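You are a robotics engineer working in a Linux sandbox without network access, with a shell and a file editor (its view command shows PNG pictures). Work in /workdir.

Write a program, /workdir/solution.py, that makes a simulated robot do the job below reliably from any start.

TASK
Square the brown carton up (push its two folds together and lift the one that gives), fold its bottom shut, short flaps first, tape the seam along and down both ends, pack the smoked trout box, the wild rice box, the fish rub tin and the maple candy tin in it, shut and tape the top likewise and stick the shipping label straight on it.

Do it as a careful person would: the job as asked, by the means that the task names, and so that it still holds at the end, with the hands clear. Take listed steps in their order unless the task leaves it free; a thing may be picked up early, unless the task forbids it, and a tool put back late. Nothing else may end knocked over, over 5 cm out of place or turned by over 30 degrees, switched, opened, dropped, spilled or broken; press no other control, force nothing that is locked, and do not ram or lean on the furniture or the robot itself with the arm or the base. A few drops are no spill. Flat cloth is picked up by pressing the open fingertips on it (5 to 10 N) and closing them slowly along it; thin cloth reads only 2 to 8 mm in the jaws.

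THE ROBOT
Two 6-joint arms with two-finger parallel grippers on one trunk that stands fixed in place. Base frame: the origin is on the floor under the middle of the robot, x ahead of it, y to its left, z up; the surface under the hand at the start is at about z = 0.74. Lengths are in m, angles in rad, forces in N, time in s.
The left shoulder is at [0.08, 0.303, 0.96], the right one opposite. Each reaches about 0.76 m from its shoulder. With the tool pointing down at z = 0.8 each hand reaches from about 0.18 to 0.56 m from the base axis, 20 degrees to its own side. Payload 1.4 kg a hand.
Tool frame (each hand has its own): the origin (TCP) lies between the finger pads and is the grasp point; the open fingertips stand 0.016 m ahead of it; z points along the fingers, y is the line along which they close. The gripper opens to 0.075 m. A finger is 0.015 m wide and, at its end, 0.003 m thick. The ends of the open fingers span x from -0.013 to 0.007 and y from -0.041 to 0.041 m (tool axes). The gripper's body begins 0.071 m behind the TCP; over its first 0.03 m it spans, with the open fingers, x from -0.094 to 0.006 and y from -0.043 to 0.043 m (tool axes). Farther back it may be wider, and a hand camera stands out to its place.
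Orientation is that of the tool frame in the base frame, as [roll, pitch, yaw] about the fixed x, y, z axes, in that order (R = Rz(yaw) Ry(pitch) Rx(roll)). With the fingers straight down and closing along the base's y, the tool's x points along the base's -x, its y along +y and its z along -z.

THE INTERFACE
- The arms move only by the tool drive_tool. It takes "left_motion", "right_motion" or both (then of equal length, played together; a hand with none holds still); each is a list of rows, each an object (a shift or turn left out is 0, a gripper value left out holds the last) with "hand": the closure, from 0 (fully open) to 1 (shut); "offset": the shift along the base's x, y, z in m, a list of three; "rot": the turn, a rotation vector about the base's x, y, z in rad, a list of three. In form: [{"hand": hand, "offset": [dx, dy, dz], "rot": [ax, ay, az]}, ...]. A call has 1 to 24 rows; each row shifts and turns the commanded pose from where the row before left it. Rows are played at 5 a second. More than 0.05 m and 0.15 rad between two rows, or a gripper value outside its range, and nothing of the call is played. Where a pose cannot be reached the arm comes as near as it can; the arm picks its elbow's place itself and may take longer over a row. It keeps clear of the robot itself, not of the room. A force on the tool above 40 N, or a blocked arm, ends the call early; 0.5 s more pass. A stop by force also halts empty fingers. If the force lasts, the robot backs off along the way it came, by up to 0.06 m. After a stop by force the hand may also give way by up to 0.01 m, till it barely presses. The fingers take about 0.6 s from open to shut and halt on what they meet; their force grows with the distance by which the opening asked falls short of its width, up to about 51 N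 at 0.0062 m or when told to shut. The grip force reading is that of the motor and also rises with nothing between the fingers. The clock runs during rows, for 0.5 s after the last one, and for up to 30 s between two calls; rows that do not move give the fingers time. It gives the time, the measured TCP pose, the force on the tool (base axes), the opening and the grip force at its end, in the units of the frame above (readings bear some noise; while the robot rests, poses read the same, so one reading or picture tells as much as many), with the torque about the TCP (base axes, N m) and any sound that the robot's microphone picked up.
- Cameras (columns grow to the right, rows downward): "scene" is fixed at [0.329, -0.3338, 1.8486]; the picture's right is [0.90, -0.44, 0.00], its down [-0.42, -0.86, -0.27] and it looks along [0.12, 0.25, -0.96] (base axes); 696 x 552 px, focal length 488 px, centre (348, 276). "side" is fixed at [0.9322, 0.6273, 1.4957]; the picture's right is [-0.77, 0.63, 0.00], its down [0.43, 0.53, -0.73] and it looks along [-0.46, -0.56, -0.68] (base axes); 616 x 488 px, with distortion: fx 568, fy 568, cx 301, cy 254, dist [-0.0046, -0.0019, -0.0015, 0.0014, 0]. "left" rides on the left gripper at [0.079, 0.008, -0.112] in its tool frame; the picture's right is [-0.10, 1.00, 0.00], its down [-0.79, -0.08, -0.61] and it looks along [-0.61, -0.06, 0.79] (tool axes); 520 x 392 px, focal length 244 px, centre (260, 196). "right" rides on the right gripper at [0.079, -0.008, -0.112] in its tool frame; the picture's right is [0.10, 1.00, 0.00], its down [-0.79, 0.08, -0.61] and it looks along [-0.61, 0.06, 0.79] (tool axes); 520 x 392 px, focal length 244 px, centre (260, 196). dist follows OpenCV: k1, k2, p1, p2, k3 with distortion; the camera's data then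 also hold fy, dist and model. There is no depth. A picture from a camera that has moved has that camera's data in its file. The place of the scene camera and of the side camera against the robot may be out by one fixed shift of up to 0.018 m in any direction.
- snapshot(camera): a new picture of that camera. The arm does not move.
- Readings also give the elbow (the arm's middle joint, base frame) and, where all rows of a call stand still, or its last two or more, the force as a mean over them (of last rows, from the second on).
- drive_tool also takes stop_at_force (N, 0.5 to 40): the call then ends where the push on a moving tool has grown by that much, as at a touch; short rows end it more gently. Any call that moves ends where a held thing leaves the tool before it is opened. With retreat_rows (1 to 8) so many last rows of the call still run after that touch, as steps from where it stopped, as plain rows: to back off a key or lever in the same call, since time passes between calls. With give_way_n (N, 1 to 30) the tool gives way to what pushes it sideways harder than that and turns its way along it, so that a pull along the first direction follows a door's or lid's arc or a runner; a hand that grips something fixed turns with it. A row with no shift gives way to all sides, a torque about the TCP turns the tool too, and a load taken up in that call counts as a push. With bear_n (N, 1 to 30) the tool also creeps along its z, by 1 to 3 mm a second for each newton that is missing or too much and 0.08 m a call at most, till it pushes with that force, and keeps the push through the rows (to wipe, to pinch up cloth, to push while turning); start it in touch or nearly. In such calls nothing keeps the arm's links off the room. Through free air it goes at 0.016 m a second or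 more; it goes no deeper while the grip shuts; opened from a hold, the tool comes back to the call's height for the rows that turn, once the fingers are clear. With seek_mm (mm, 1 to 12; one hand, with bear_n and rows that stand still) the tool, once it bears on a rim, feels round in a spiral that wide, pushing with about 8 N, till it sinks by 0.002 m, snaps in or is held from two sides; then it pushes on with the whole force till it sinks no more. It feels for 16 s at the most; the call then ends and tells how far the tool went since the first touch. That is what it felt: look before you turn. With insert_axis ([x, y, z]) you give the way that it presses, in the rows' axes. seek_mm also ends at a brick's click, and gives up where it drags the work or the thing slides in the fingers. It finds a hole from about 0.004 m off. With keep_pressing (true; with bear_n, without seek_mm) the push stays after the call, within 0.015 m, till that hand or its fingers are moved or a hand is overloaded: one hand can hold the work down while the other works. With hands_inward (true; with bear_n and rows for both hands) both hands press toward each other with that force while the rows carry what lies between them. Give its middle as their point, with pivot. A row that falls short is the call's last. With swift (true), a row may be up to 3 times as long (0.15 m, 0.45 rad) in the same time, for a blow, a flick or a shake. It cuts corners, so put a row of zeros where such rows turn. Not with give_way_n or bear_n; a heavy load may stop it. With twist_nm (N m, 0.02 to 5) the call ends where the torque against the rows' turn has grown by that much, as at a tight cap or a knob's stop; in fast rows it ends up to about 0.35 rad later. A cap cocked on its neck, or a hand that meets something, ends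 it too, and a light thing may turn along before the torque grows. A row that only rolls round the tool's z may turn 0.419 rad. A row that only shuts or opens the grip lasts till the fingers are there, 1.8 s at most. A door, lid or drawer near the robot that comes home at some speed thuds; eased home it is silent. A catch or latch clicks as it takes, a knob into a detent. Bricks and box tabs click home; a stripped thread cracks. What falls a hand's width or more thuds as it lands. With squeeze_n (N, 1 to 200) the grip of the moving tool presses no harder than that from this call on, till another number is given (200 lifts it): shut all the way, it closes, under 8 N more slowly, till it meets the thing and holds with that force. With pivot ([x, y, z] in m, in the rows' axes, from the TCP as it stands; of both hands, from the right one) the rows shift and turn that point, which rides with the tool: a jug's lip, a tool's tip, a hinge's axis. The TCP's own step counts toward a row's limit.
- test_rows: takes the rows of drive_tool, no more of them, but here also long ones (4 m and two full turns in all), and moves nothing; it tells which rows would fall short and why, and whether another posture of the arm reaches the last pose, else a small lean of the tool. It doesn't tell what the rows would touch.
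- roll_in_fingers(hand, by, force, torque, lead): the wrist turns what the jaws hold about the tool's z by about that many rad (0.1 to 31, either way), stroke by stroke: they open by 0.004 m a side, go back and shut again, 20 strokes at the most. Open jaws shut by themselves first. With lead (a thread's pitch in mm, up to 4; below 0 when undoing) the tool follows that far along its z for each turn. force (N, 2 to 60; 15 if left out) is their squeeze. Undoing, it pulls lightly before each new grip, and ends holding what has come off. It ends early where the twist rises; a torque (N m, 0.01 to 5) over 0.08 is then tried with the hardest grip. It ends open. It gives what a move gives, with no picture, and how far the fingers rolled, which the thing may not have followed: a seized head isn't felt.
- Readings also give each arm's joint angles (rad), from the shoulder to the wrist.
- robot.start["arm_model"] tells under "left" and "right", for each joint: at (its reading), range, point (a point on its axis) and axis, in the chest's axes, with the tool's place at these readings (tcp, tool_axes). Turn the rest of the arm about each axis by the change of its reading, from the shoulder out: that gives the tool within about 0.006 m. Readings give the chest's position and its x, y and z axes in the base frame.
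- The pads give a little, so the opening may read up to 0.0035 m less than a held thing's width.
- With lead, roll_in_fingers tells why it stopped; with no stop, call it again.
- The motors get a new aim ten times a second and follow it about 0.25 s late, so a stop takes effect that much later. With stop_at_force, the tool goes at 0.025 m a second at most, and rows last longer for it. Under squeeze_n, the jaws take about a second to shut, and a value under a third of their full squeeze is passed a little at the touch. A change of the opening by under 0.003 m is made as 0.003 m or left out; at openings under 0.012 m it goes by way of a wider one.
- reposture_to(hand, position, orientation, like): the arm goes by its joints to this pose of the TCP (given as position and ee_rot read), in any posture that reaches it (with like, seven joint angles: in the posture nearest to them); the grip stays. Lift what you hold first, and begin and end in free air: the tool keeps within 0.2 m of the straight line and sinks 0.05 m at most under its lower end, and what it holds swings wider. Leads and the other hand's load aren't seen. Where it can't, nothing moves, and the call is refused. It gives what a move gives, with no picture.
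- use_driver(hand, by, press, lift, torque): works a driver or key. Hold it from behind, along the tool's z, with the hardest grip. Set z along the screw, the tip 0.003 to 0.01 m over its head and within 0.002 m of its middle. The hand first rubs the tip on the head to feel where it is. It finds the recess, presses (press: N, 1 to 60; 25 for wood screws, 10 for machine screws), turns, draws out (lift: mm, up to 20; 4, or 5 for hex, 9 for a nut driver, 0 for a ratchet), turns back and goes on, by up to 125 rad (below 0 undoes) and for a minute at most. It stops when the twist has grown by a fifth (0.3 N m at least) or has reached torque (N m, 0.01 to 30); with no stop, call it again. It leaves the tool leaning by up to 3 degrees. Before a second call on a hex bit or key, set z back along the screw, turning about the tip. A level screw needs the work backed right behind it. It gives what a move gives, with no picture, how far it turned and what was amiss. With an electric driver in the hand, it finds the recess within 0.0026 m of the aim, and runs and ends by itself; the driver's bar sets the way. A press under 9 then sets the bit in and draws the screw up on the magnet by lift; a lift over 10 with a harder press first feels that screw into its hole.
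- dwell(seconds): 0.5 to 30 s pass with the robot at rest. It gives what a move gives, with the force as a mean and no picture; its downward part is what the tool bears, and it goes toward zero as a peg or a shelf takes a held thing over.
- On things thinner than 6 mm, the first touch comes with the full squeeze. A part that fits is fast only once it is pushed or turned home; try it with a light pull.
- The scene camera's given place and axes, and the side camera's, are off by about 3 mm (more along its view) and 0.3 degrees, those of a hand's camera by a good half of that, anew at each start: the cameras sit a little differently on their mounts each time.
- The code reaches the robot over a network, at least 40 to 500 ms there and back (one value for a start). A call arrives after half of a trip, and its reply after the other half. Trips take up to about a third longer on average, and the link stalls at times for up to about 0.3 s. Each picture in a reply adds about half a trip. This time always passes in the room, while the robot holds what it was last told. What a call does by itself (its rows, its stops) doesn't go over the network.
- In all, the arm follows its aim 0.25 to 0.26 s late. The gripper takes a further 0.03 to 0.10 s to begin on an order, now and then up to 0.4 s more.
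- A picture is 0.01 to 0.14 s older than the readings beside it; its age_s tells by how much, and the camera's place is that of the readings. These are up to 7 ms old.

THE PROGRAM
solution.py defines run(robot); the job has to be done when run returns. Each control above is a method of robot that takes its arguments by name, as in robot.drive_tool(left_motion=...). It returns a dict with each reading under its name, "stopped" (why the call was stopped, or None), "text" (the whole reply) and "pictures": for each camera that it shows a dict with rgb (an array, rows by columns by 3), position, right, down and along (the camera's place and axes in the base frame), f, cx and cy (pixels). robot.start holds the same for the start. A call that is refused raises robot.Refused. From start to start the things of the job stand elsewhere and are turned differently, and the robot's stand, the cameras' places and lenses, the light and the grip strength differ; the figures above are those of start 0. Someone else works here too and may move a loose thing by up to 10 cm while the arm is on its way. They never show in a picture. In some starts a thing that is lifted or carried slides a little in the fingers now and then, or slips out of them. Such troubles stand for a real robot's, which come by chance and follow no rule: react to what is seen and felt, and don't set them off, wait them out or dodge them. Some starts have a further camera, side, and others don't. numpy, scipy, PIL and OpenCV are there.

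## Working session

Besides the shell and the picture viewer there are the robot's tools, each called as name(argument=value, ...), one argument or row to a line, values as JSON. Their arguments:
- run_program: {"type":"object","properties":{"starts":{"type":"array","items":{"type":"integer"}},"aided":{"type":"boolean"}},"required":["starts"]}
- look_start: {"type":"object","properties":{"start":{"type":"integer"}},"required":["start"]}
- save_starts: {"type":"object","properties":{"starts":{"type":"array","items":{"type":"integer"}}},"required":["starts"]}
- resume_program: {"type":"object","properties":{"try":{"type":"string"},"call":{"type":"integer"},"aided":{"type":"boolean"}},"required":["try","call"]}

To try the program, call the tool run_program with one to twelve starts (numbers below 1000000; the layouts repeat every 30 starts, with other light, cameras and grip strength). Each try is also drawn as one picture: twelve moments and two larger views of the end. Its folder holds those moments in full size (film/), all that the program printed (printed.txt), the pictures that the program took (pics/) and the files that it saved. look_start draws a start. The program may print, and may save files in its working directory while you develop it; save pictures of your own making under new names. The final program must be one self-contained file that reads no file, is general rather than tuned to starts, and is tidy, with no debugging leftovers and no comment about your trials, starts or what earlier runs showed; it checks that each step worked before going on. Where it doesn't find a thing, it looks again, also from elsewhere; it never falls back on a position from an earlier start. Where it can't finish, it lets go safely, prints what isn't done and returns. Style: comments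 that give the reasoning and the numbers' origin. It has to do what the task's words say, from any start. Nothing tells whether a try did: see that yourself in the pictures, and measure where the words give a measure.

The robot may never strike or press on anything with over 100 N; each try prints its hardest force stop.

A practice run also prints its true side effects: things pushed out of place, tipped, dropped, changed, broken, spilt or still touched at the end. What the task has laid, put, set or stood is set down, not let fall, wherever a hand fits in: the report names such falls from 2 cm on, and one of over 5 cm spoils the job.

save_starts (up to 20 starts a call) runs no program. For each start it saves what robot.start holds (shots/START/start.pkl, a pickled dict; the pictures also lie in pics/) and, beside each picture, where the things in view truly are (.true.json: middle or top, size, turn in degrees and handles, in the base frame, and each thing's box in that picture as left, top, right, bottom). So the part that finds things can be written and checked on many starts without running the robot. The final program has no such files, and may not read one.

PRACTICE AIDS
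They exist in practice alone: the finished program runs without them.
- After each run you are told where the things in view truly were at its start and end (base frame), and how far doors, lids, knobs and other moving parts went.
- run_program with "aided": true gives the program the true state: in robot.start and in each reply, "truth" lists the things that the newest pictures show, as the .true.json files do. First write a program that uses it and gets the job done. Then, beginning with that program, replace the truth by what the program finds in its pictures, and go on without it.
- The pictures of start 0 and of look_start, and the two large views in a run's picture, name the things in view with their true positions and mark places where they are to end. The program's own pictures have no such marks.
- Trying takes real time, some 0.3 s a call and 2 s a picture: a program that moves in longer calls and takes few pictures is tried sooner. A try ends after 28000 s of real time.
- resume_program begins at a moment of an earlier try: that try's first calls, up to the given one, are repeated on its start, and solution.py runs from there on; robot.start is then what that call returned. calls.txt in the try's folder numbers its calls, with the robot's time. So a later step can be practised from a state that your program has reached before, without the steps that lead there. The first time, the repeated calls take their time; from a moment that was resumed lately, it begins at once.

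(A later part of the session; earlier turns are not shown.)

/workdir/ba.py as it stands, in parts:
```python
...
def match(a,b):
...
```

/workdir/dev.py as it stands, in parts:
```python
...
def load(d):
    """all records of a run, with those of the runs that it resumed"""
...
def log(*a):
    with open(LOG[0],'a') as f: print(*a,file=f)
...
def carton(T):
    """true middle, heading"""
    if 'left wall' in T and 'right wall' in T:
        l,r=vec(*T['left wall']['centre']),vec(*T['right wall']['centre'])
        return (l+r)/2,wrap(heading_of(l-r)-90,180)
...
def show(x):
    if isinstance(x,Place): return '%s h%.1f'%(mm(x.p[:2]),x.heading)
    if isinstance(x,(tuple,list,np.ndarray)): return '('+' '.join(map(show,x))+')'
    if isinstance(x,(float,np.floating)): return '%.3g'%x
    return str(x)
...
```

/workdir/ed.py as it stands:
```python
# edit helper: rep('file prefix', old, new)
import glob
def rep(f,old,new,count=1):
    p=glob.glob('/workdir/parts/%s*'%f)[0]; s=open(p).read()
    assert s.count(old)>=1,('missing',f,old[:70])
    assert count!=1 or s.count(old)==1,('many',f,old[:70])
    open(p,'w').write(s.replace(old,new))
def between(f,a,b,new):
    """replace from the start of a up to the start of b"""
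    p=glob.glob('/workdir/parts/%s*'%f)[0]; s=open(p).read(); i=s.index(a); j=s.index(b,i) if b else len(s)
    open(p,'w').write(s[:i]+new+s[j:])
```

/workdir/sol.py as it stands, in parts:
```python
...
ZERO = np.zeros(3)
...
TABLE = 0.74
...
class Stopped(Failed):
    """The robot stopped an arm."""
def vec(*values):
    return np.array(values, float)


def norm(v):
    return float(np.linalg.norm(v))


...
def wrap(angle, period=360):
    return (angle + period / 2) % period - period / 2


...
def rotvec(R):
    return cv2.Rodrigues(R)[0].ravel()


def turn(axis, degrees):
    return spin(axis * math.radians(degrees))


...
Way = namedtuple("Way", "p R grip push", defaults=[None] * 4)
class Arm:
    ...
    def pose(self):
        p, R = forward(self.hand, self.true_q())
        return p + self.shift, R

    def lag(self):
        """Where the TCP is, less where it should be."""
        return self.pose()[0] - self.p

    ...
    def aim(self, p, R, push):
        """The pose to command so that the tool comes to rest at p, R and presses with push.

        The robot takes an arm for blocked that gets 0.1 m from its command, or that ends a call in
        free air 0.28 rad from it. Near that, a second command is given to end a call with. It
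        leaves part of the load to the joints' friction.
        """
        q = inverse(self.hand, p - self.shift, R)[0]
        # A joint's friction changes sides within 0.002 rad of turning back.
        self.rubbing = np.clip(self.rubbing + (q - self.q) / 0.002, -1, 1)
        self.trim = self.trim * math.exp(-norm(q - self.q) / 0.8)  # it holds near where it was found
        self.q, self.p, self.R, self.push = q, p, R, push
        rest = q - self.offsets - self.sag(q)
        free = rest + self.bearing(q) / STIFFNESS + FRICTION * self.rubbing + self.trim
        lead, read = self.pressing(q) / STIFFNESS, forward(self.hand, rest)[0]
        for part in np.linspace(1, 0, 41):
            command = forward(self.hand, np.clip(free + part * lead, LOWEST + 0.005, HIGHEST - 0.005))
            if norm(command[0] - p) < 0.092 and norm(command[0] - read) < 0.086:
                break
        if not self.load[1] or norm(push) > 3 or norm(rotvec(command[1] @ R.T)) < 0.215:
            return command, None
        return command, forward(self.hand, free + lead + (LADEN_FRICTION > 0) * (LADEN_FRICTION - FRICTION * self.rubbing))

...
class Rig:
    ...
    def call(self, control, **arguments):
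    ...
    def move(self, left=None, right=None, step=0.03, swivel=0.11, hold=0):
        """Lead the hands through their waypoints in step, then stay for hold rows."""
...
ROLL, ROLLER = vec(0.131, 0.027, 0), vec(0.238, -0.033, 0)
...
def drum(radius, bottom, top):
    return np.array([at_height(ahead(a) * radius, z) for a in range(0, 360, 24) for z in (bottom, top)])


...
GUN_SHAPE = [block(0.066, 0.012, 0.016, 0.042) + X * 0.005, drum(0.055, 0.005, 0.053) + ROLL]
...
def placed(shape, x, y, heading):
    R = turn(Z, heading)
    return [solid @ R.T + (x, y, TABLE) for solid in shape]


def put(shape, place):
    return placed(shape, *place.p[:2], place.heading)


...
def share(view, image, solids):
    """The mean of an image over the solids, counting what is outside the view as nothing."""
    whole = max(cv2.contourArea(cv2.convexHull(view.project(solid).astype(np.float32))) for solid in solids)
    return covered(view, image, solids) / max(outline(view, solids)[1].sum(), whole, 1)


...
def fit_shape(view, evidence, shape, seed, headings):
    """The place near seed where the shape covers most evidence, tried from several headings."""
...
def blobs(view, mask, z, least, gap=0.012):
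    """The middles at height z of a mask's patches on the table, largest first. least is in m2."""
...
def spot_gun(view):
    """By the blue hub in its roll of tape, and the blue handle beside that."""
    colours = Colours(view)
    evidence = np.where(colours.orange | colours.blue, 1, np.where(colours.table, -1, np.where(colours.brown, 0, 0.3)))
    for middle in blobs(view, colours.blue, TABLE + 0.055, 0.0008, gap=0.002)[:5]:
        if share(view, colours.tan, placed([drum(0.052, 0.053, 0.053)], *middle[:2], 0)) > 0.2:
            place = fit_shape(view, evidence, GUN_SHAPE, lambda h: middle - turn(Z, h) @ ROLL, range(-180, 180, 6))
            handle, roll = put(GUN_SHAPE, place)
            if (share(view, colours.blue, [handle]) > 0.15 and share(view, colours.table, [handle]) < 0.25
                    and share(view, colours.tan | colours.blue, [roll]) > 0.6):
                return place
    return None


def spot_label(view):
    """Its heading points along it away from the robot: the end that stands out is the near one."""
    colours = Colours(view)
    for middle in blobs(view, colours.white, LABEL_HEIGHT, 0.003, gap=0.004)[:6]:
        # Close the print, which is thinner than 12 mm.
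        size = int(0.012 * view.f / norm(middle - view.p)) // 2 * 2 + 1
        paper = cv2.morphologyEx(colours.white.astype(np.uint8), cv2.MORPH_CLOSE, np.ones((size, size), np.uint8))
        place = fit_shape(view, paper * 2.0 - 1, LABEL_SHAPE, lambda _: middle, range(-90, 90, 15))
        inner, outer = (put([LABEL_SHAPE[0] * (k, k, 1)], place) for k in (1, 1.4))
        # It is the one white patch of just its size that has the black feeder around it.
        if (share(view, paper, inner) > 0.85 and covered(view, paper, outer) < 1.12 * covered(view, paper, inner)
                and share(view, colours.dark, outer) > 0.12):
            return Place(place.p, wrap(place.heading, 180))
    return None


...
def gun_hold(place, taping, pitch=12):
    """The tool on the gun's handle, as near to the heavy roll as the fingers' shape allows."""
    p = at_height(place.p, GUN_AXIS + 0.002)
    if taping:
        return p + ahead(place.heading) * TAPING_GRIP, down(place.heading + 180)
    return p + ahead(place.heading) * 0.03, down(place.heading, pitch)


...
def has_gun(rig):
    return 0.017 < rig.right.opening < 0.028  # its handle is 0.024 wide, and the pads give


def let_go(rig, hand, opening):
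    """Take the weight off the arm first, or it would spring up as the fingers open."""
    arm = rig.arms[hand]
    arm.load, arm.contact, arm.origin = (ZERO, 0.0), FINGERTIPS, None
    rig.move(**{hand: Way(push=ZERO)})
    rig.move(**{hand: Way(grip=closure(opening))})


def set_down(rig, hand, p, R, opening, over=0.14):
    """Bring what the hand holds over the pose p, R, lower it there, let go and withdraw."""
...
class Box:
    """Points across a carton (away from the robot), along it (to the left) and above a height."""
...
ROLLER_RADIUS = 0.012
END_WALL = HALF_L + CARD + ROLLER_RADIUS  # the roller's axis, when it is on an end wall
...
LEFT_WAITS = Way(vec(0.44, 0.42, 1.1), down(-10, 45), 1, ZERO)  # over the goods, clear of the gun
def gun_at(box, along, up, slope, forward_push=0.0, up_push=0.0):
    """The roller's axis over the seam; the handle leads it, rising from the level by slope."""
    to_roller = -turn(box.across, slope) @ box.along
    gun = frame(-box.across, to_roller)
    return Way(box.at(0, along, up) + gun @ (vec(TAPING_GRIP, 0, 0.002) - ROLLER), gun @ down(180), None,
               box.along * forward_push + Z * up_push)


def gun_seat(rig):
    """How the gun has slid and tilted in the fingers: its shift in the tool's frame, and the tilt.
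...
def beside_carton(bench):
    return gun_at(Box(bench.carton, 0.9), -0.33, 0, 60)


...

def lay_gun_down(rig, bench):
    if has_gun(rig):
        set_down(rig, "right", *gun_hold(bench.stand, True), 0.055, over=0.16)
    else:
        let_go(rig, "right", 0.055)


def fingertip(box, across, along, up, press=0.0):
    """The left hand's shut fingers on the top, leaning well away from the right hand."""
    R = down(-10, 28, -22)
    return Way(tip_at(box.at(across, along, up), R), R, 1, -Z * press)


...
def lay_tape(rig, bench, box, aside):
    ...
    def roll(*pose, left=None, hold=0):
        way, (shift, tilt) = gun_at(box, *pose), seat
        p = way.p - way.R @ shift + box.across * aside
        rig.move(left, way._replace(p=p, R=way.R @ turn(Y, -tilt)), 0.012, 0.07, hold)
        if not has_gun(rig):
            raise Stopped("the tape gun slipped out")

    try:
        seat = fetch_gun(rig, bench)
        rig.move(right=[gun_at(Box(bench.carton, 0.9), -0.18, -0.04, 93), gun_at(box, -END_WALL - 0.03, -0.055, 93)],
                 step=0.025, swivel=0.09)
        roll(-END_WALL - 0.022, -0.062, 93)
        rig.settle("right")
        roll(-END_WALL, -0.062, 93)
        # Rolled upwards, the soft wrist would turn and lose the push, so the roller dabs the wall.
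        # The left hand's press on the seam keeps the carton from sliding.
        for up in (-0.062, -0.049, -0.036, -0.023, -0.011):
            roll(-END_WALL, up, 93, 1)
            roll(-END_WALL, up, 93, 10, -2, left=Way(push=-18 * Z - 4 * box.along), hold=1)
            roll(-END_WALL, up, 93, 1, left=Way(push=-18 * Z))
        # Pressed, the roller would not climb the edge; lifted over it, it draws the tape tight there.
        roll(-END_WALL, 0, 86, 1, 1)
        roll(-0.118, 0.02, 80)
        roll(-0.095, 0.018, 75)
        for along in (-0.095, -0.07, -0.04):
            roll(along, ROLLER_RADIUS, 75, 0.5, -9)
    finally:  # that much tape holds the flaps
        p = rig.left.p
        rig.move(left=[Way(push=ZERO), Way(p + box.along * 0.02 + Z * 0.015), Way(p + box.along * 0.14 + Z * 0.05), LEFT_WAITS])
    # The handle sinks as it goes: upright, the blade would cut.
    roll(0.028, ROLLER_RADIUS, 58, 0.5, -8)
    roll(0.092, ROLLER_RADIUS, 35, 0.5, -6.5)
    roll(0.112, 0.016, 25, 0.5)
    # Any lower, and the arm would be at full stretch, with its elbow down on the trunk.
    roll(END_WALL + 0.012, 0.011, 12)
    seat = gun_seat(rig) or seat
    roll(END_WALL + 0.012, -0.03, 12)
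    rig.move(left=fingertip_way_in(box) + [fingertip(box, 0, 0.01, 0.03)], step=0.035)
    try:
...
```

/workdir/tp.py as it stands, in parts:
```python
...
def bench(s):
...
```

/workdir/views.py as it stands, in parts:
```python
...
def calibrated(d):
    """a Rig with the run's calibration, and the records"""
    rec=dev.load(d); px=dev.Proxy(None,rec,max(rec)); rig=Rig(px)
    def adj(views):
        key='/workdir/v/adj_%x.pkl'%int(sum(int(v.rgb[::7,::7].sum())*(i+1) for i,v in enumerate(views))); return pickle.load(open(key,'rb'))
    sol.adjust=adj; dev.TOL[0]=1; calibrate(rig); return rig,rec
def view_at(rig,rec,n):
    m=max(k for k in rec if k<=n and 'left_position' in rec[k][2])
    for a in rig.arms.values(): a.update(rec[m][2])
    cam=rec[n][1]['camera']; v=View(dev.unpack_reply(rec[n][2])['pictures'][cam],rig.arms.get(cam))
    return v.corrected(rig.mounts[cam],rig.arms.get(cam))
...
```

View /workdir/v/m.png

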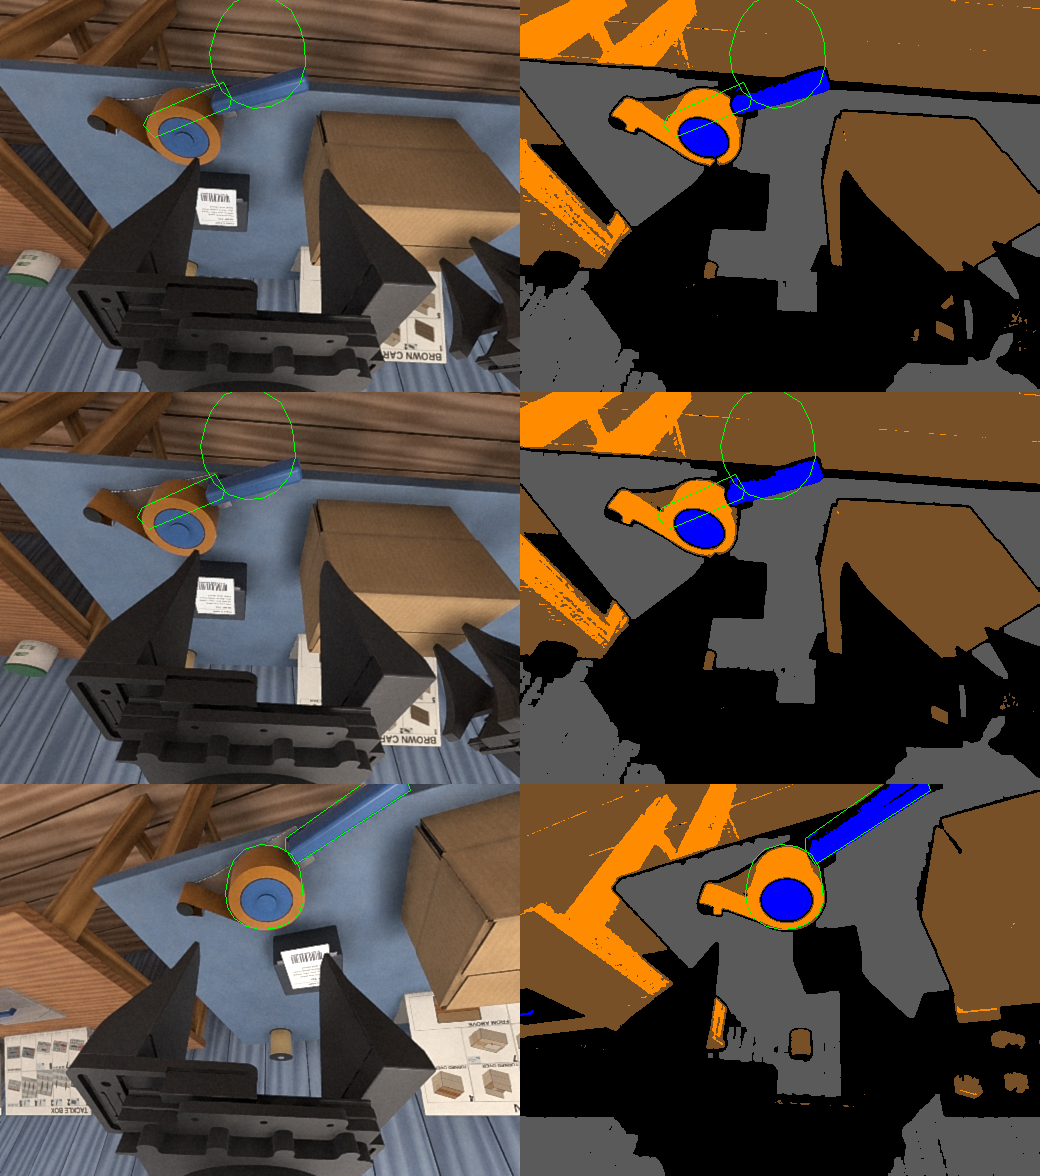

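```bash
cd /workdir && cat > e1.py <<'E'
from ed import *
between('40','    for middle in blobs(view, colours.blue, TABLE + 0.055','def spot_label','''    fits = []
    for middle in blobs(view, colours.blue, TABLE + 0.055, 0.0008, gap=0.002)[:5]:
        if share(view, colours.tan, placed([drum(0.052, 0.053, 0.053)], *middle[:2], 0)) > 0.2:
            place = fit_shape(view, evidence, GUN_SHAPE, lambda h: middle - turn(Z, h) @ ROLL, range(-180, 180, 6))
            handle, roll, hub = put(GUN_SHAPE + [drum(0.028, 0.055, 0.055) + ROLL], place)
            if (share(view, colours.blue, [handle]) > 0.15 and share(view, colours.table, [handle]) < 0.25
                    and share(view, colours.tan | colours.blue, [roll]) > 0.6 and share(view, colours.blue, [hub]) > 0.3):
                fits.append((share(view, evidence, [roll]), place))
    return max(fits, key=lambda fit: fit[0])[1] if fits else None


''')
rep('20','''        The robot takes an arm for blocked that gets 0.1 m from its command, or that ends a call in
        free air 0.28 rad from it. Near that, a second command is given to end a call with. It
        leaves part of the load to the joints' friction.
''','''        The robot takes an arm for blocked that gets 0.1 m or 0.41 rad from its command, so the push
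        is cut back before that. In free air the bound is 0.28 rad at the end of a call. Near that, a
        second command is given to end a call with. It leaves part of the load to the joints' friction.
''')
rep('20','''            if norm(command[0] - p) < 0.092 and norm(command[0] - read) < 0.086:
                break
        if not self.load[1] or norm(push) > 3 or norm(rotvec(command[1] @ R.T)) < 0.215:
''','''            twist = norm(rotvec(command[1] @ R.T))
            if norm(command[0] - p) < 0.092 and norm(command[0] - read) < 0.086 and twist < 0.4 - 0.009 * self.load[1]:
                break
        if not self.load[1] or norm(push) > 3 or twist < 0.215:
''')
between('80','def lay_gun_down','def fingertip(box','''def feel_slide(rig, bench):
    """How far the gun has slid out of the fingers: the hand is that much too high when the roller meets the table."""
    p, R = gun_at(Box(bench.carton, TABLE), -END_WALL - 0.05, ROLLER_RADIUS, 90)[:2]
    rig.move(right=Way(p + Z * 0.16, R))
    for up in np.arange(0.1, -0.03, -0.02):
        rig.move(right=Way(p + Z * up, R), step=0.01)
        if rig.right.lag()[2] > 0.015:
            break
    slide = max(rig.right.pose()[0][2] - p[2], 0)
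    rig.move(right=[Way(p + Z * 0.16, R), beside_carton(bench)])
    return slide


def lay_gun_down(rig, bench):
    """From beside the carton. However the gun sits in the fingers, it is to lie on its stand."""
    if has_gun(rig):
        p, R = gun_hold(bench.stand, True)
        set_down(rig, "right", p - R[:, 0] * (0 if gun_seat(rig) else feel_slide(rig, bench)), R, 0.055, over=0.16)
    else:
        let_go(rig, "right", 0.055)


''')
rep('80','''        if not has_gun(rig):
            raise Stopped("the tape gun slipped out")

    try:
''','''        if not has_gun(rig) or rig.right.lag()[2] > 0.035:  # it stands on something
            raise Stopped("the tape gun slipped")

    away = [(0, 0.14)]  # along and up: the flaps follow the left hand until tape holds them
    try:
''')
rep('80','93, 10, -2, left','93, 10, -3.5, left')
between('80','        for along in (-0.095, -0.07, -0.04):','    # The handle sinks as it goes','''        for along in (-0.095, -0.07, -0.04):
            roll(along, ROLLER_RADIUS, 75, 0.5, -9)
        away = [(0.02, 0.015), (0.14, 0.05)]
    finally:
        p = rig.left.p
        rig.move(left=[Way(push=ZERO), *(Way(p + box.along * along + Z * up) for along, up in away), LEFT_WAITS])
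''')
E
./py e1.py && ./mk && cat > t19.py <<'E'
# regression of spot_gun on the recorded views
import views,sys,glob,re
from sol import *
from multiprocessing import Pool
def one(d):
    try: rig,rec=views.calibrated(d)
    except BaseException as e: return d,0,['skip']
    o=[];k=0
    for l in open(d+'/log.txt'):
        m=re.match(r'(\d+)  = spot_gun (None|(-?\d+),(-?\d+) h(\S+))',l)
        if not m: continue
        n=int(m.group(1))
        if rec[n][0]!='snapshot': continue
        g=spot_gun(views.view_at(rig,rec,n)); k+=1
        old=None if m.group(2)=='None' else (vec(int(m.group(3)),int(m.group(4)))/1e3,float(m.group(5)))
        if (g is None)!=(old is None) or g and (norm(g.p[:2]-old[0])>.003 or abs(wrap(g.heading-old[1]))>2): o.append('%d new %s | %s'%(n,views.dev.show(g),l.strip()[15:]))
    return d,k,o
if __name__=='__main__':
    for d,k,o in Pool(2).imap(one,[d for r in sys.argv[1:] for d in sorted(glob.glob('runs/%s_start*'%r))]):
        if o: print(d,k,*o,sep='\n  ')
E
./py t19.py 095 096 099
```

```text
runs/095_start15
  12
  472 new None |  514,-797 h51.0 right T -
runs/099_start29
  22
  59 new 320,-311 h-69.8 | 367,-432 h116.6 right T 323,-307,769 y-70 t0
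  240 new 316,-311 h-69.4 |  360,-421 h117.0 right T -
  261 new 319,-314 h-69.0 |  365,-427 h117.4 right T -
  281 new 320,-312 h-69.0 |  367,-429 h117.0 right T -
  302 new 318,-313 h-69.4 |  364,-428 h117.0 right T -
```

```bash
cd /workdir && cat > e1.py <<'E'
from ed import *
rep('20','''            if norm(command[0] - p) < 0.092 and norm(command[0] - read) < 0.086 and twist < 0.4 - 0.009 * self.load[1]:
''','''            if norm(command[0] - p) < 0.092 and norm(command[0] - read) < 0.086 and twist < most_twist:
''')
rep('20','''        for part in np.linspace(1, 0, 41):
''','''        most_twist = 0.36 if self.load[1] else 0.4  # a laden wrist may end up 0.04 rad off the plan
        for part in np.linspace(1, 0, 41):
''')
E
./py e1.py && ./mk && cat rp.py && ./py rp.py 099_17 549 1 && ./py rp.py 099_12 236 1
```

```text
# rp.py RUN[_startS] [N]: replay offline with the current sol.py up to the first changed call (or N); prepares resume/S.pkl; log in v/rp.log
import dev,sys,glob,pickle,os
a=sys.argv[1].split('_'); d=glob.glob('/workdir/runs/%s_start%s'%(a[0].zfill(3),a[1] if a[1:] else '*'))[0]; s=d.split('_start')[1]
rec=dev.load(d); N=int(sys.argv[2]) if sys.argv[2:] else max(rec)
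if sys.argv[3:]: dev.TOL[0]=float(sys.argv[3])
dev.LOG[0]='/workdir/v/rp%s.log'%s; open(dev.LOG[0],'w'); ck='/workdir/resume/ck%s.pkl'%s
if os.path.exists(ck): os.remove(ck)
px=dev.Proxy(None,rec,N)
try: dev.go(px,save=ck); print('program ended at',px.n)
except dev.Diverged:
    import traceback; print('stops in',' '.join('%s:%d'%(f.name,f.lineno) for f in traceback.extract_tb(sys.exc_info()[2]) if f.filename.endswith('sol.py')))
pickle.dump((d,px.n,ck if os.path.exists(ck) else None),open('/workdir/resume/%s.pkl'%s,'wb')); print(os.path.basename(d),'n',px.n,'of',max(rec),'-> resume call',rec[px.n][2].get('real',px.n))
stops in tape_bottom:1958 tape_seam:1944 use_gun:1912 lay_gun_down:1823 gun_seat:1770 look:415 call:302
099_start17 n 322 of 612 -> resume call 322
stops in tape_bottom:1958 tape_seam:1944 use_gun:1902 lay_tape:1874 move:328 play:353 call:302
099_start12 n 236 of 283 -> resume call 236
```

```bash
cd /workdir && sed 's/^px=dev.Proxy(None,rec,N)/import sol\nsol.lay_gun_down=lambda rig,bench: sol.set_down(rig,"right",*sol.gun_hold(bench.stand,True),0.055,over=0.16)\npx=dev.Proxy(None,rec,N)/' rp.py > rp2.py && ./py rp2.py 099_17 549 1; cat solution.py
```

```text
stops in tape_top:1966 tape_seam:1944 use_gun:1902 lay_tape:1874 move:328 play:353 call:302
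099_start17 n 549 of 612 -> resume call 549
import sys; sys.path.insert(0,'/workdir')
import dev
def run(robot): dev.run(robot,STOP)
STOP=99
```

resume_program(
  try="099_start17",
  call=549,
  aided=true,
)

```text
start 17: the program ran to its end; ended at 1353 s after 168 calls; force stops 0; side effects: none; picture: runs/100_start17/film.png
truly, at the start (base frame, m): brown carton middle [0.48, 0.0, 0.742], turned -90.0 degrees; smoked trout box middle [0.364, 0.272, 0.754], turned -78.0 degrees; brown carton inside top [0.435, 0.0, 0.823], turned -90.0 degrees; wild rice box middle [0.477, 0.293, 0.758], turned 51.0 degrees; fish rub tin middle [0.635, 0.278, 0.759], turned 116.0 degrees; maple candy tin middle [0.61, 0.19, 0.759], turned 130.0 degrees; shipping label middle [0.485, -0.53, 0.815], turned -90.0 degrees; brown carton back bottom flap middle [0.389, -0.16, 0.751], turned to 0.0 degrees (shut 90.0, open 0.0); brown carton right bottom flap middle [0.393, -0.19, 0.745], turned to -0.0 degrees (shut 90.0, open 0.0); brown carton front bottom flap middle [0.389, 0.0, 0.742], turned to 0.0 degrees (shut 90.0, open 0.0); brown carton left bottom flap middle [0.393, 0.03, 0.748], turned to 0.0 degrees (shut 90.0, open 0.0); brown carton back wall middle [0.48, -0.16, 0.751], turned to 178.0 degrees (shut 90.0, open 0.0); brown carton right wall middle [0.48, -0.19, 0.745], turned to 2.0 degrees (shut 90.0, open 0.0); brown carton left wall middle [0.48, 0.03, 0.748], turned to 2.0 degrees (shut 90.0, open 0.0); brown carton back top flap middle [0.571, -0.16, 0.751], turned to 0.0 degrees (shut 90.0, open 0.0); brown carton right top flap middle [0.568, -0.19, 0.745], turned to -0.0 degrees (shut 90.0, open 0.0)
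truly, at the end (base frame, m): brown carton middle [0.533, -0.103, 0.792], turned -86.0 degrees; smoked trout box middle [0.443, -0.106, 0.757], turned -175.0 degrees; brown carton inside top [0.452, -0.108, 0.748], turned -86.0 degrees; wild rice box middle [0.443, -0.104, 0.789], turned 5.0 degrees; fish rub tin middle [0.406, -0.042, 0.767], turned 31.0 degrees; maple candy tin middle [0.484, -0.036, 0.767], turned 60.0 degrees; shipping label middle [0.414, -0.113, 0.845], turned 3.0 degrees; label feeder middle [0.511, -0.53, 0.777], turned -90.0 degrees
truly, parts that move: brown carton back bottom flap turns from 90 (shut) to 0 (open) degrees: 0 at the start, -18.3 to 90.7 on the way, 90 at the end; brown carton right bottom flap turns from 90 (shut) to 0 (open) degrees: -0 at the start, -0 to 155 on the way, 90.6 at the end; brown carton front bottom flap turns from 90 (shut) to 0 (open) degrees: 0 at the start, -1.2 to 90.3 on the way, 90 at the end; brown carton left bottom flap turns from 90 (shut) to 0 (open) degrees: 0 at the start, -6 to 132.1 on the way, 89.7 at the end; brown carton back wall turns from 90 (shut) to 0 (open) degrees: 178 at the start, 45 to 178 on the way, 88.2 at the end; brown carton right wall turns from 90 (shut) to 0 (open) degrees: 2 at the start, 2 to 135 on the way, 91.8 at the end; brown carton left wall turns from 90 (shut) to 0 (open) degrees: 2 at the start, 2 to 135 on the way, 91.8 at the end; brown carton back top flap turns from 90 (shut) to 0 (open) degrees: 0 at the start, -3.1 to 90.3 on the way, 90.3 at the end
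The strip is cut short, because the tape gun slipped.
717 ok
```

```bash
cd /workdir && ./lg 100_17 549 590 | cut -c1-130 | grep -v "reach\|share"
```

```text
549 = gun_seat ((0.00219 0 -0.00445) -1.75) T h -60,-2,-8 tilt -2.5
550 lay_tape:1854 R[3,0,41 r8 w22.0] T[90 94 90 90] G - 
551 lay_tape:1856 R[5,0,46 r9 w21.8] 
553 lay_tape:1874 L[0,0,0 r1] T[89 94 53 53] G 470,-290,984 y93 t90 
554 use_gun:1905 R[5,0,46 r9 w21.8] 
555 use_gun:1911 R[-3,1,1 r1 w21.8] T[89 94 53 53] G 450,-384,1050 y-102 t84 
556 = gun_seat None T h 30,0,-14 tilt 8.2
557 feel_slide:1809 R[-3,2,2 r1 w21.8] T[89 94 53 53] 
558 feel_slide:1811 R[-3,1,3 r1 w21.8] 
559 feel_slide:1811 R[-3,1,2 r1 w21.8] 
560 feel_slide:1811 R[0,0,22 r4 w21.8] 
561 feel_slide:1815 R[-3,3,2 r1 w21.8] 
563 set_down:1217 R[0,-12,7 r5 w22.0] T[- 94 53 53] G 278,-302,804 y-65 t8 
566 set_down:1219 R[0,-9,3 r3 w21.8] T[- 94 - 53] G 278,-298,773 y-65 t1 
567 set_down:1220 R[-2,-7,0 r2 w21.8] T[- 94 - 53] G 275,-295,770 y-65 t0 
568 set_down:1220 R[-2,4,-3 r2 w54.8] T[- 94 - 53] G 275,-295,769 y-65 t0 
569 set_down:1221 R[-3,4,-1 r1 w54.8] T[89 94 53 53] G 275,-295,769 y-65 t0 
571 tape_seam:1945 L[0,-2,0 r1] R[-3,2,-1 r1 w54.8] G 275,-295,769 y-65 t0 
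572 = fit_carton (449,-106 h3.7 () 0.91) T 
573 = contrast 4 3 2 4 6 10 8 6 7 3 4 2 7
573 = is_taped False 
574 tape_seam:1949 L[2,-1,-1 r1] 
575 = fit_carton (449,-104 h4.1 (57.4 53.1 95 95 -2) 0.915) T 
576 hold_seam:1722 L[1,-1,3 r1 w57.4] T[89 94 53 53] 
579 hold_seam:1724 L[-3,2,9 r1 w57.2] D94 T[90 94 90 89] 
580 = fit_carton (448,-103 h4.1 () 0.646) T T[90 94 90 89]
581 = spot_gun 272,-299 h-63.8 T -
583 take_gun:1187 R[-4,1,-1 r0 w54.8] G 275,-295,769 y-65 t0 
586 = still_there False 
587 take_gun:1198 R[-4,0,1 r1 w54.8] T[90 94 90 89] G - 
589 take_gun:1177 R[-3,2,-1 r1 w54.8] 
590 = spot_gun 272,-299 h-64.1 T -
```

View /workdir/runs/100_start17/film.png

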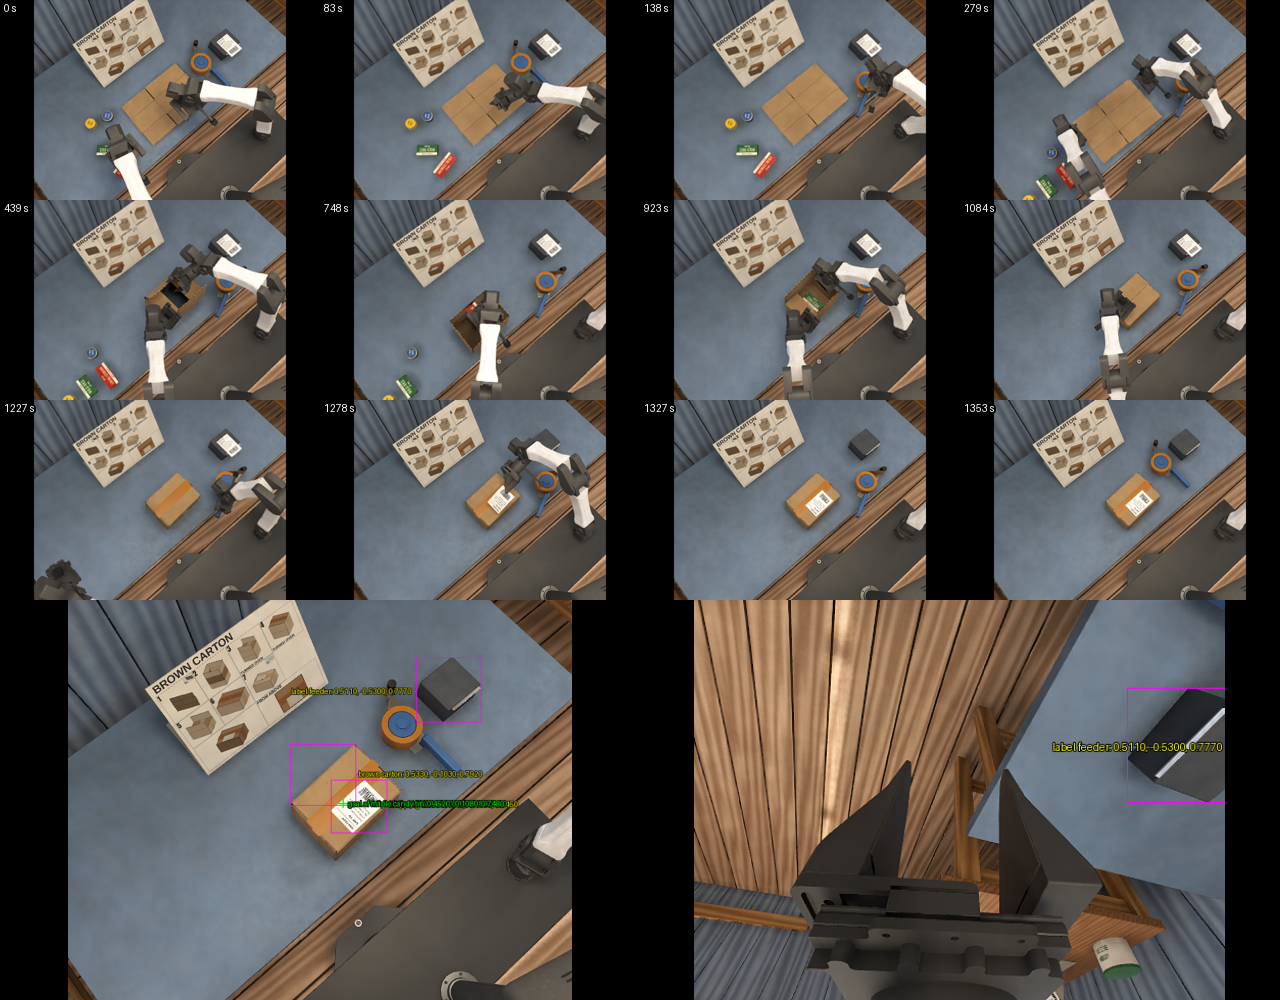

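run_program(
  starts=[12,29,0,2,5,14,16,19,1,4,6,10],
  aided=true,
)

```text
start 12: the program ran to its end; ended at 1323 s after 644 calls; force stops 0; side effects: none; picture: runs/101_start12/film.png
truly, at the start (base frame, m): brown carton middle [0.43, 0.05, 0.742], turned -90.0 degrees; smoked trout box middle [0.292, 0.349, 0.754], turned 48.0 degrees; brown carton inside top [0.385, 0.05, 0.823], turned -90.0 degrees; wild rice box middle [0.604, 0.256, 0.758], turned -47.0 degrees; fish rub tin middle [0.402, 0.338, 0.759], turned 66.0 degrees; maple candy tin middle [0.419, 0.21, 0.759], turned -169.0 degrees; shipping label middle [0.435, -0.48, 0.815], turned -90.0 degrees; brown carton back bottom flap middle [0.339, -0.11, 0.751], turned to 0.0 degrees (shut 90.0, open 0.0); brown carton right bottom flap middle [0.343, -0.14, 0.745], turned to -0.0 degrees (shut 90.0, open 0.0); brown carton front bottom flap middle [0.339, 0.05, 0.742], turned to 0.0 degrees (shut 90.0, open 0.0); brown carton left bottom flap middle [0.343, 0.08, 0.748], turned to 0.0 degrees (shut 90.0, open 0.0); brown carton back wall middle [0.43, -0.11, 0.751], turned to 178.0 degrees (shut 90.0, open 0.0); brown carton right wall middle [0.43, -0.14, 0.745], turned to 2.0 degrees (shut 90.0, open 0.0); brown carton left wall middle [0.43, 0.08, 0.748], turned to 2.0 degrees (shut 90.0, open 0.0); brown carton back top flap middle [0.521, -0.11, 0.751], turned to 0.0 degrees (shut 90.0, open 0.0); brown carton right top flap middle [0.517, -0.14, 0.745], turned to -0.0 degrees (shut 90.0, open 0.0)
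truly, at the end (base frame, m): brown carton middle [0.524, -0.073, 0.792], turned -87.0 degrees; smoked trout box middle [0.432, -0.074, 0.757], turned 3.0 degrees; brown carton inside top [0.443, -0.077, 0.748], turned -87.0 degrees; wild rice box middle [0.439, -0.073, 0.789], turned 4.0 degrees; fish rub tin middle [0.4, -0.006, 0.767], turned -18.0 degrees; maple candy tin middle [0.48, -0.003, 0.767], turned 106.0 degrees; shipping label middle [0.408, -0.088, 0.845], turned 2.0 degrees; label feeder middle [0.461, -0.48, 0.777], turned -90.0 degrees
truly, parts that move: brown carton back bottom flap turns from 90 (shut) to 0 (open) degrees: 0 at the start, -19.7 to 90.7 on the way, 90 at the end; brown carton right bottom flap turns from 90 (shut) to 0 (open) degrees: -0 at the start, -0 to 156.8 on the way, 91.5 at the end; brown carton front bottom flap turns from 90 (shut) to 0 (open) degrees: 0 at the start, -1.2 to 90.3 on the way, 90 at the end; brown carton left bottom flap turns from 90 (shut) to 0 (open) degrees: 0 at the start, -5.4 to 122.6 on the way, 89.7 at the end; brown carton back wall turns from 90 (shut) to 0 (open) degrees: 178 at the start, 45 to 178 on the way, 88.1 at the end; brown carton right wall turns from 90 (shut) to 0 (open) degrees: 2 at the start, 2 to 135 on the way, 91.9 at the end; brown carton left wall turns from 90 (shut) to 0 (open) degrees: 2 at the start, 2 to 135 on the way, 91.9 at the end; brown carton back top flap turns from 90 (shut) to 0 (open) degrees: 0 at the start, -1.2 to 90.3 on the way, 90.3 at the end
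644 ok

start 29: the program ran to its end; ended at 1103 s after 604 calls; force stops 0; side effects: none; picture: runs/101_start29/film.png
truly, at the start (base frame, m): brown carton middle [0.53, 0.15, 0.742], turned -90.0 degrees; smoked trout box middle [0.404, 0.457, 0.754], turned 76.0 degrees; brown carton inside top [0.485, 0.15, 0.823], turned -90.0 degrees; wild rice box middle [0.522, 0.451, 0.758], turned -52.0 degrees; fish rub tin middle [0.429, 0.322, 0.759], turned -78.0 degrees; maple candy tin middle [0.651, 0.448, 0.759], turned -158.0 degrees; shipping label middle [0.535, -0.38, 0.815], turned -90.0 degrees; brown carton back bottom flap middle [0.439, -0.01, 0.751], turned to 0.0 degrees (shut 90.0, open 0.0); brown carton right bottom flap middle [0.443, -0.04, 0.745], turned to -0.0 degrees (shut 90.0, open 0.0); brown carton left bottom flap middle [0.443, 0.18, 0.748], turned to 0.0 degrees (shut 90.0, open 0.0); brown carton front bottom flap middle [0.439, 0.15, 0.742], turned to 0.0 degrees (shut 90.0, open 0.0); brown carton left wall middle [0.53, 0.18, 0.748], turned to 2.0 degrees (shut 90.0, open 0.0); brown carton back wall middle [0.53, -0.01, 0.751], turned to 178.0 degrees (shut 90.0, open 0.0); brown carton left top flap middle [0.617, 0.18, 0.748], turned to 0.0 degrees (shut 90.0, open 0.0); blue tape gun middle [0.529, -0.22, 0.769], turned 0.0 degrees; brown carton front top flap middle [0.621, 0.15, 0.742], turned to 0.0 degrees (shut 90.0, open 0.0)
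truly, at the end (base frame, m): brown carton middle [0.52, 0.024, 0.792], turned -85.0 degrees; smoked trout box middle [0.439, 0.019, 0.757], turned 7.0 degrees; brown carton inside top [0.438, 0.017, 0.748], turned -85.0 degrees; wild rice box middle [0.439, 0.02, 0.789], turned -175.0 degrees; fish rub tin middle [0.4, 0.088, 0.767], turned -164.0 degrees; maple candy tin middle [0.476, 0.091, 0.767], turned 117.0 degrees; shipping label middle [0.4, 0.012, 0.845], turned 5.0 degrees
truly, parts that move: brown carton back bottom flap turns from 90 (shut) to 0 (open) degrees: 0 at the start, -19 to 90.7 on the way, 90 at the end; brown carton right bottom flap turns from 90 (shut) to 0 (open) degrees: -0 at the start, -0.1 to 155 on the way, 90.6 at the end; brown carton left bottom flap turns from 90 (shut) to 0 (open) degrees: 0 at the start, -5.6 to 130.1 on the way, 89.7 at the end; brown carton front bottom flap turns from 90 (shut) to 0 (open) degrees: 0 at the start, -1.5 to 90.4 on the way, 90 at the end; brown carton left wall turns from 90 (shut) to 0 (open) degrees: 2 at the start, 2 to 135 on the way, 91.8 at the end; brown carton back wall turns from 90 (shut) to 0 (open) degrees: 178 at the start, 45 to 178 on the way, 88.2 at the end; brown carton left top flap turns from 90 (shut) to 0 (open) degrees: 0 at the start, -5.3 to 124.1 on the way, 89.8 at the end; brown carton front top flap turns from 90 (shut) to 0 (open) degrees: 0 at the start, -1.9 to 90.4 on the way, 90.1 at the end
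604 ok

start 0: the program ran to its end; ended at 1273 s after 602 calls; force stops 0; side effects: none; picture: runs/101_start0/film.png
truly, at the start (base frame, m): brown carton middle [0.484, 0.089, 0.742], turned -100.0 degrees; smoked trout box middle [0.32, 0.256, 0.754], turned 103.0 degrees; brown carton inside top [0.441, 0.097, 0.823], turned -100.0 degrees; wild rice box middle [0.38, 0.427, 0.758], turned 137.0 degrees; fish rub tin middle [0.491, 0.428, 0.759], turned 173.0 degrees; maple candy tin middle [0.535, 0.306, 0.759], turned -6.0 degrees; shipping label middle [0.385, -0.496, 0.815], turned -65.0 degrees; brown carton back bottom flap middle [0.366, -0.052, 0.751], turned to 0.0 degrees (shut 90.0, open 0.0); brown carton back wall middle [0.456, -0.068, 0.751], turned to 178.0 degrees (shut 90.0, open 0.0); brown carton front bottom flap middle [0.395, 0.105, 0.742], turned to 0.0 degrees (shut 90.0, open 0.0); brown carton left bottom flap middle [0.404, 0.134, 0.748], turned to 0.0 degrees (shut 90.0, open 0.0); brown carton left wall middle [0.49, 0.119, 0.748], turned to 2.0 degrees (shut 90.0, open 0.0); brown carton back top flap middle [0.546, -0.084, 0.751], turned to 0.0 degrees (shut 90.0, open 0.0); brown carton front top flap middle [0.574, 0.073, 0.742], turned to 0.0 degrees (shut 90.0, open 0.0); brown carton left top flap middle [0.576, 0.104, 0.748], turned to 0.0 degrees (shut 90.0, open 0.0); blue tape gun middle [0.51, -0.295, 0.769], turned -8.0 degrees
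truly, at the end (base frame, m): brown carton middle [0.528, -0.052, 0.792], turned -85.0 degrees; smoked trout box middle [0.435, -0.061, 0.759], turned 6.0 degrees; brown carton inside top [0.447, -0.06, 0.748], turned -85.0 degrees; wild rice box middle [0.444, -0.055, 0.791], turned 7.0 degrees; fish rub tin middle [0.404, 0.009, 0.767], turned 89.0 degrees; maple candy tin middle [0.483, 0.014, 0.767], turned -60.0 degrees; shipping label middle [0.416, -0.065, 0.845], turned 5.0 degrees; label feeder middle [0.409, -0.485, 0.777], turned -65.0 degrees
truly, parts that move: brown carton back bottom flap turns from 90 (shut) to 0 (open) degrees: 0 at the start, -19.3 to 90.4 on the way, 90 at the end; brown carton back wall turns from 90 (shut) to 0 (open) degrees: 178 at the start, 45 to 178 on the way, 88.1 at the end; brown carton front bottom flap turns from 90 (shut) to 0 (open) degrees: 0 at the start, -1.5 to 90.3 on the way, 90 at the end; brown carton left bottom flap turns from 90 (shut) to 0 (open) degrees: 0 at the start, -4.8 to 126.3 on the way, 89.7 at the end; brown carton left wall turns from 90 (shut) to 0 (open) degrees: 2 at the start, 2 to 135 on the way, 91.9 at the end; brown carton back top flap turns from 90 (shut) to 0 (open) degrees: 0 at the start, -1.7 to 90.3 on the way, 90.1 at the end; brown carton front top flap turns from 90 (shut) to 0 (open) degrees: 0 at the start, -1.9 to 90.4 on the way, 90.1 at the end; brown carton left top flap turns from 90 (shut) to 0 (open) degrees: 0 at the start, -4.9 to 124.3 on the way, 89.9 at the end
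602 ok

start 2: the program ran to its end; ended at 873 s after 455 calls; force stops 0; side effects: post carton right is still touched; post carton back top is still touched; post carton right top is still touched; picture: runs/101_start2/film.png
truly, at the start (base frame, m): brown carton middle [0.442, -0.006, 0.742], turned -77.0 degrees; smoked trout box middle [0.325, 0.241, 0.754], turned 119.0 degrees; brown carton inside top [0.399, -0.016, 0.823], turned -77.0 degrees; wild rice box middle [0.462, 0.411, 0.758], turned 36.0 degrees; fish rub tin middle [0.47, 0.194, 0.759], turned 95.0 degrees; maple candy tin middle [0.607, 0.275, 0.759], turned 88.0 degrees; shipping label middle [0.552, -0.555, 0.815], turned -110.0 degrees; blue tape gun middle [0.405, -0.379, 0.769], turned 1.0 degrees; label feeder middle [0.577, -0.564, 0.777], turned -110.0 degrees; brown carton right bottom flap middle [0.4, -0.211, 0.745], turned to -0.0 degrees (shut 90.0, open 0.0); brown carton back bottom flap middle [0.39, -0.182, 0.751], turned to 0.0 degrees (shut 90.0, open 0.0); brown carton right wall middle [0.486, -0.191, 0.745], turned to 2.0 degrees (shut 90.0, open 0.0); brown carton back wall middle [0.479, -0.161, 0.751], turned to 178.0 degrees (shut 90.0, open 0.0)
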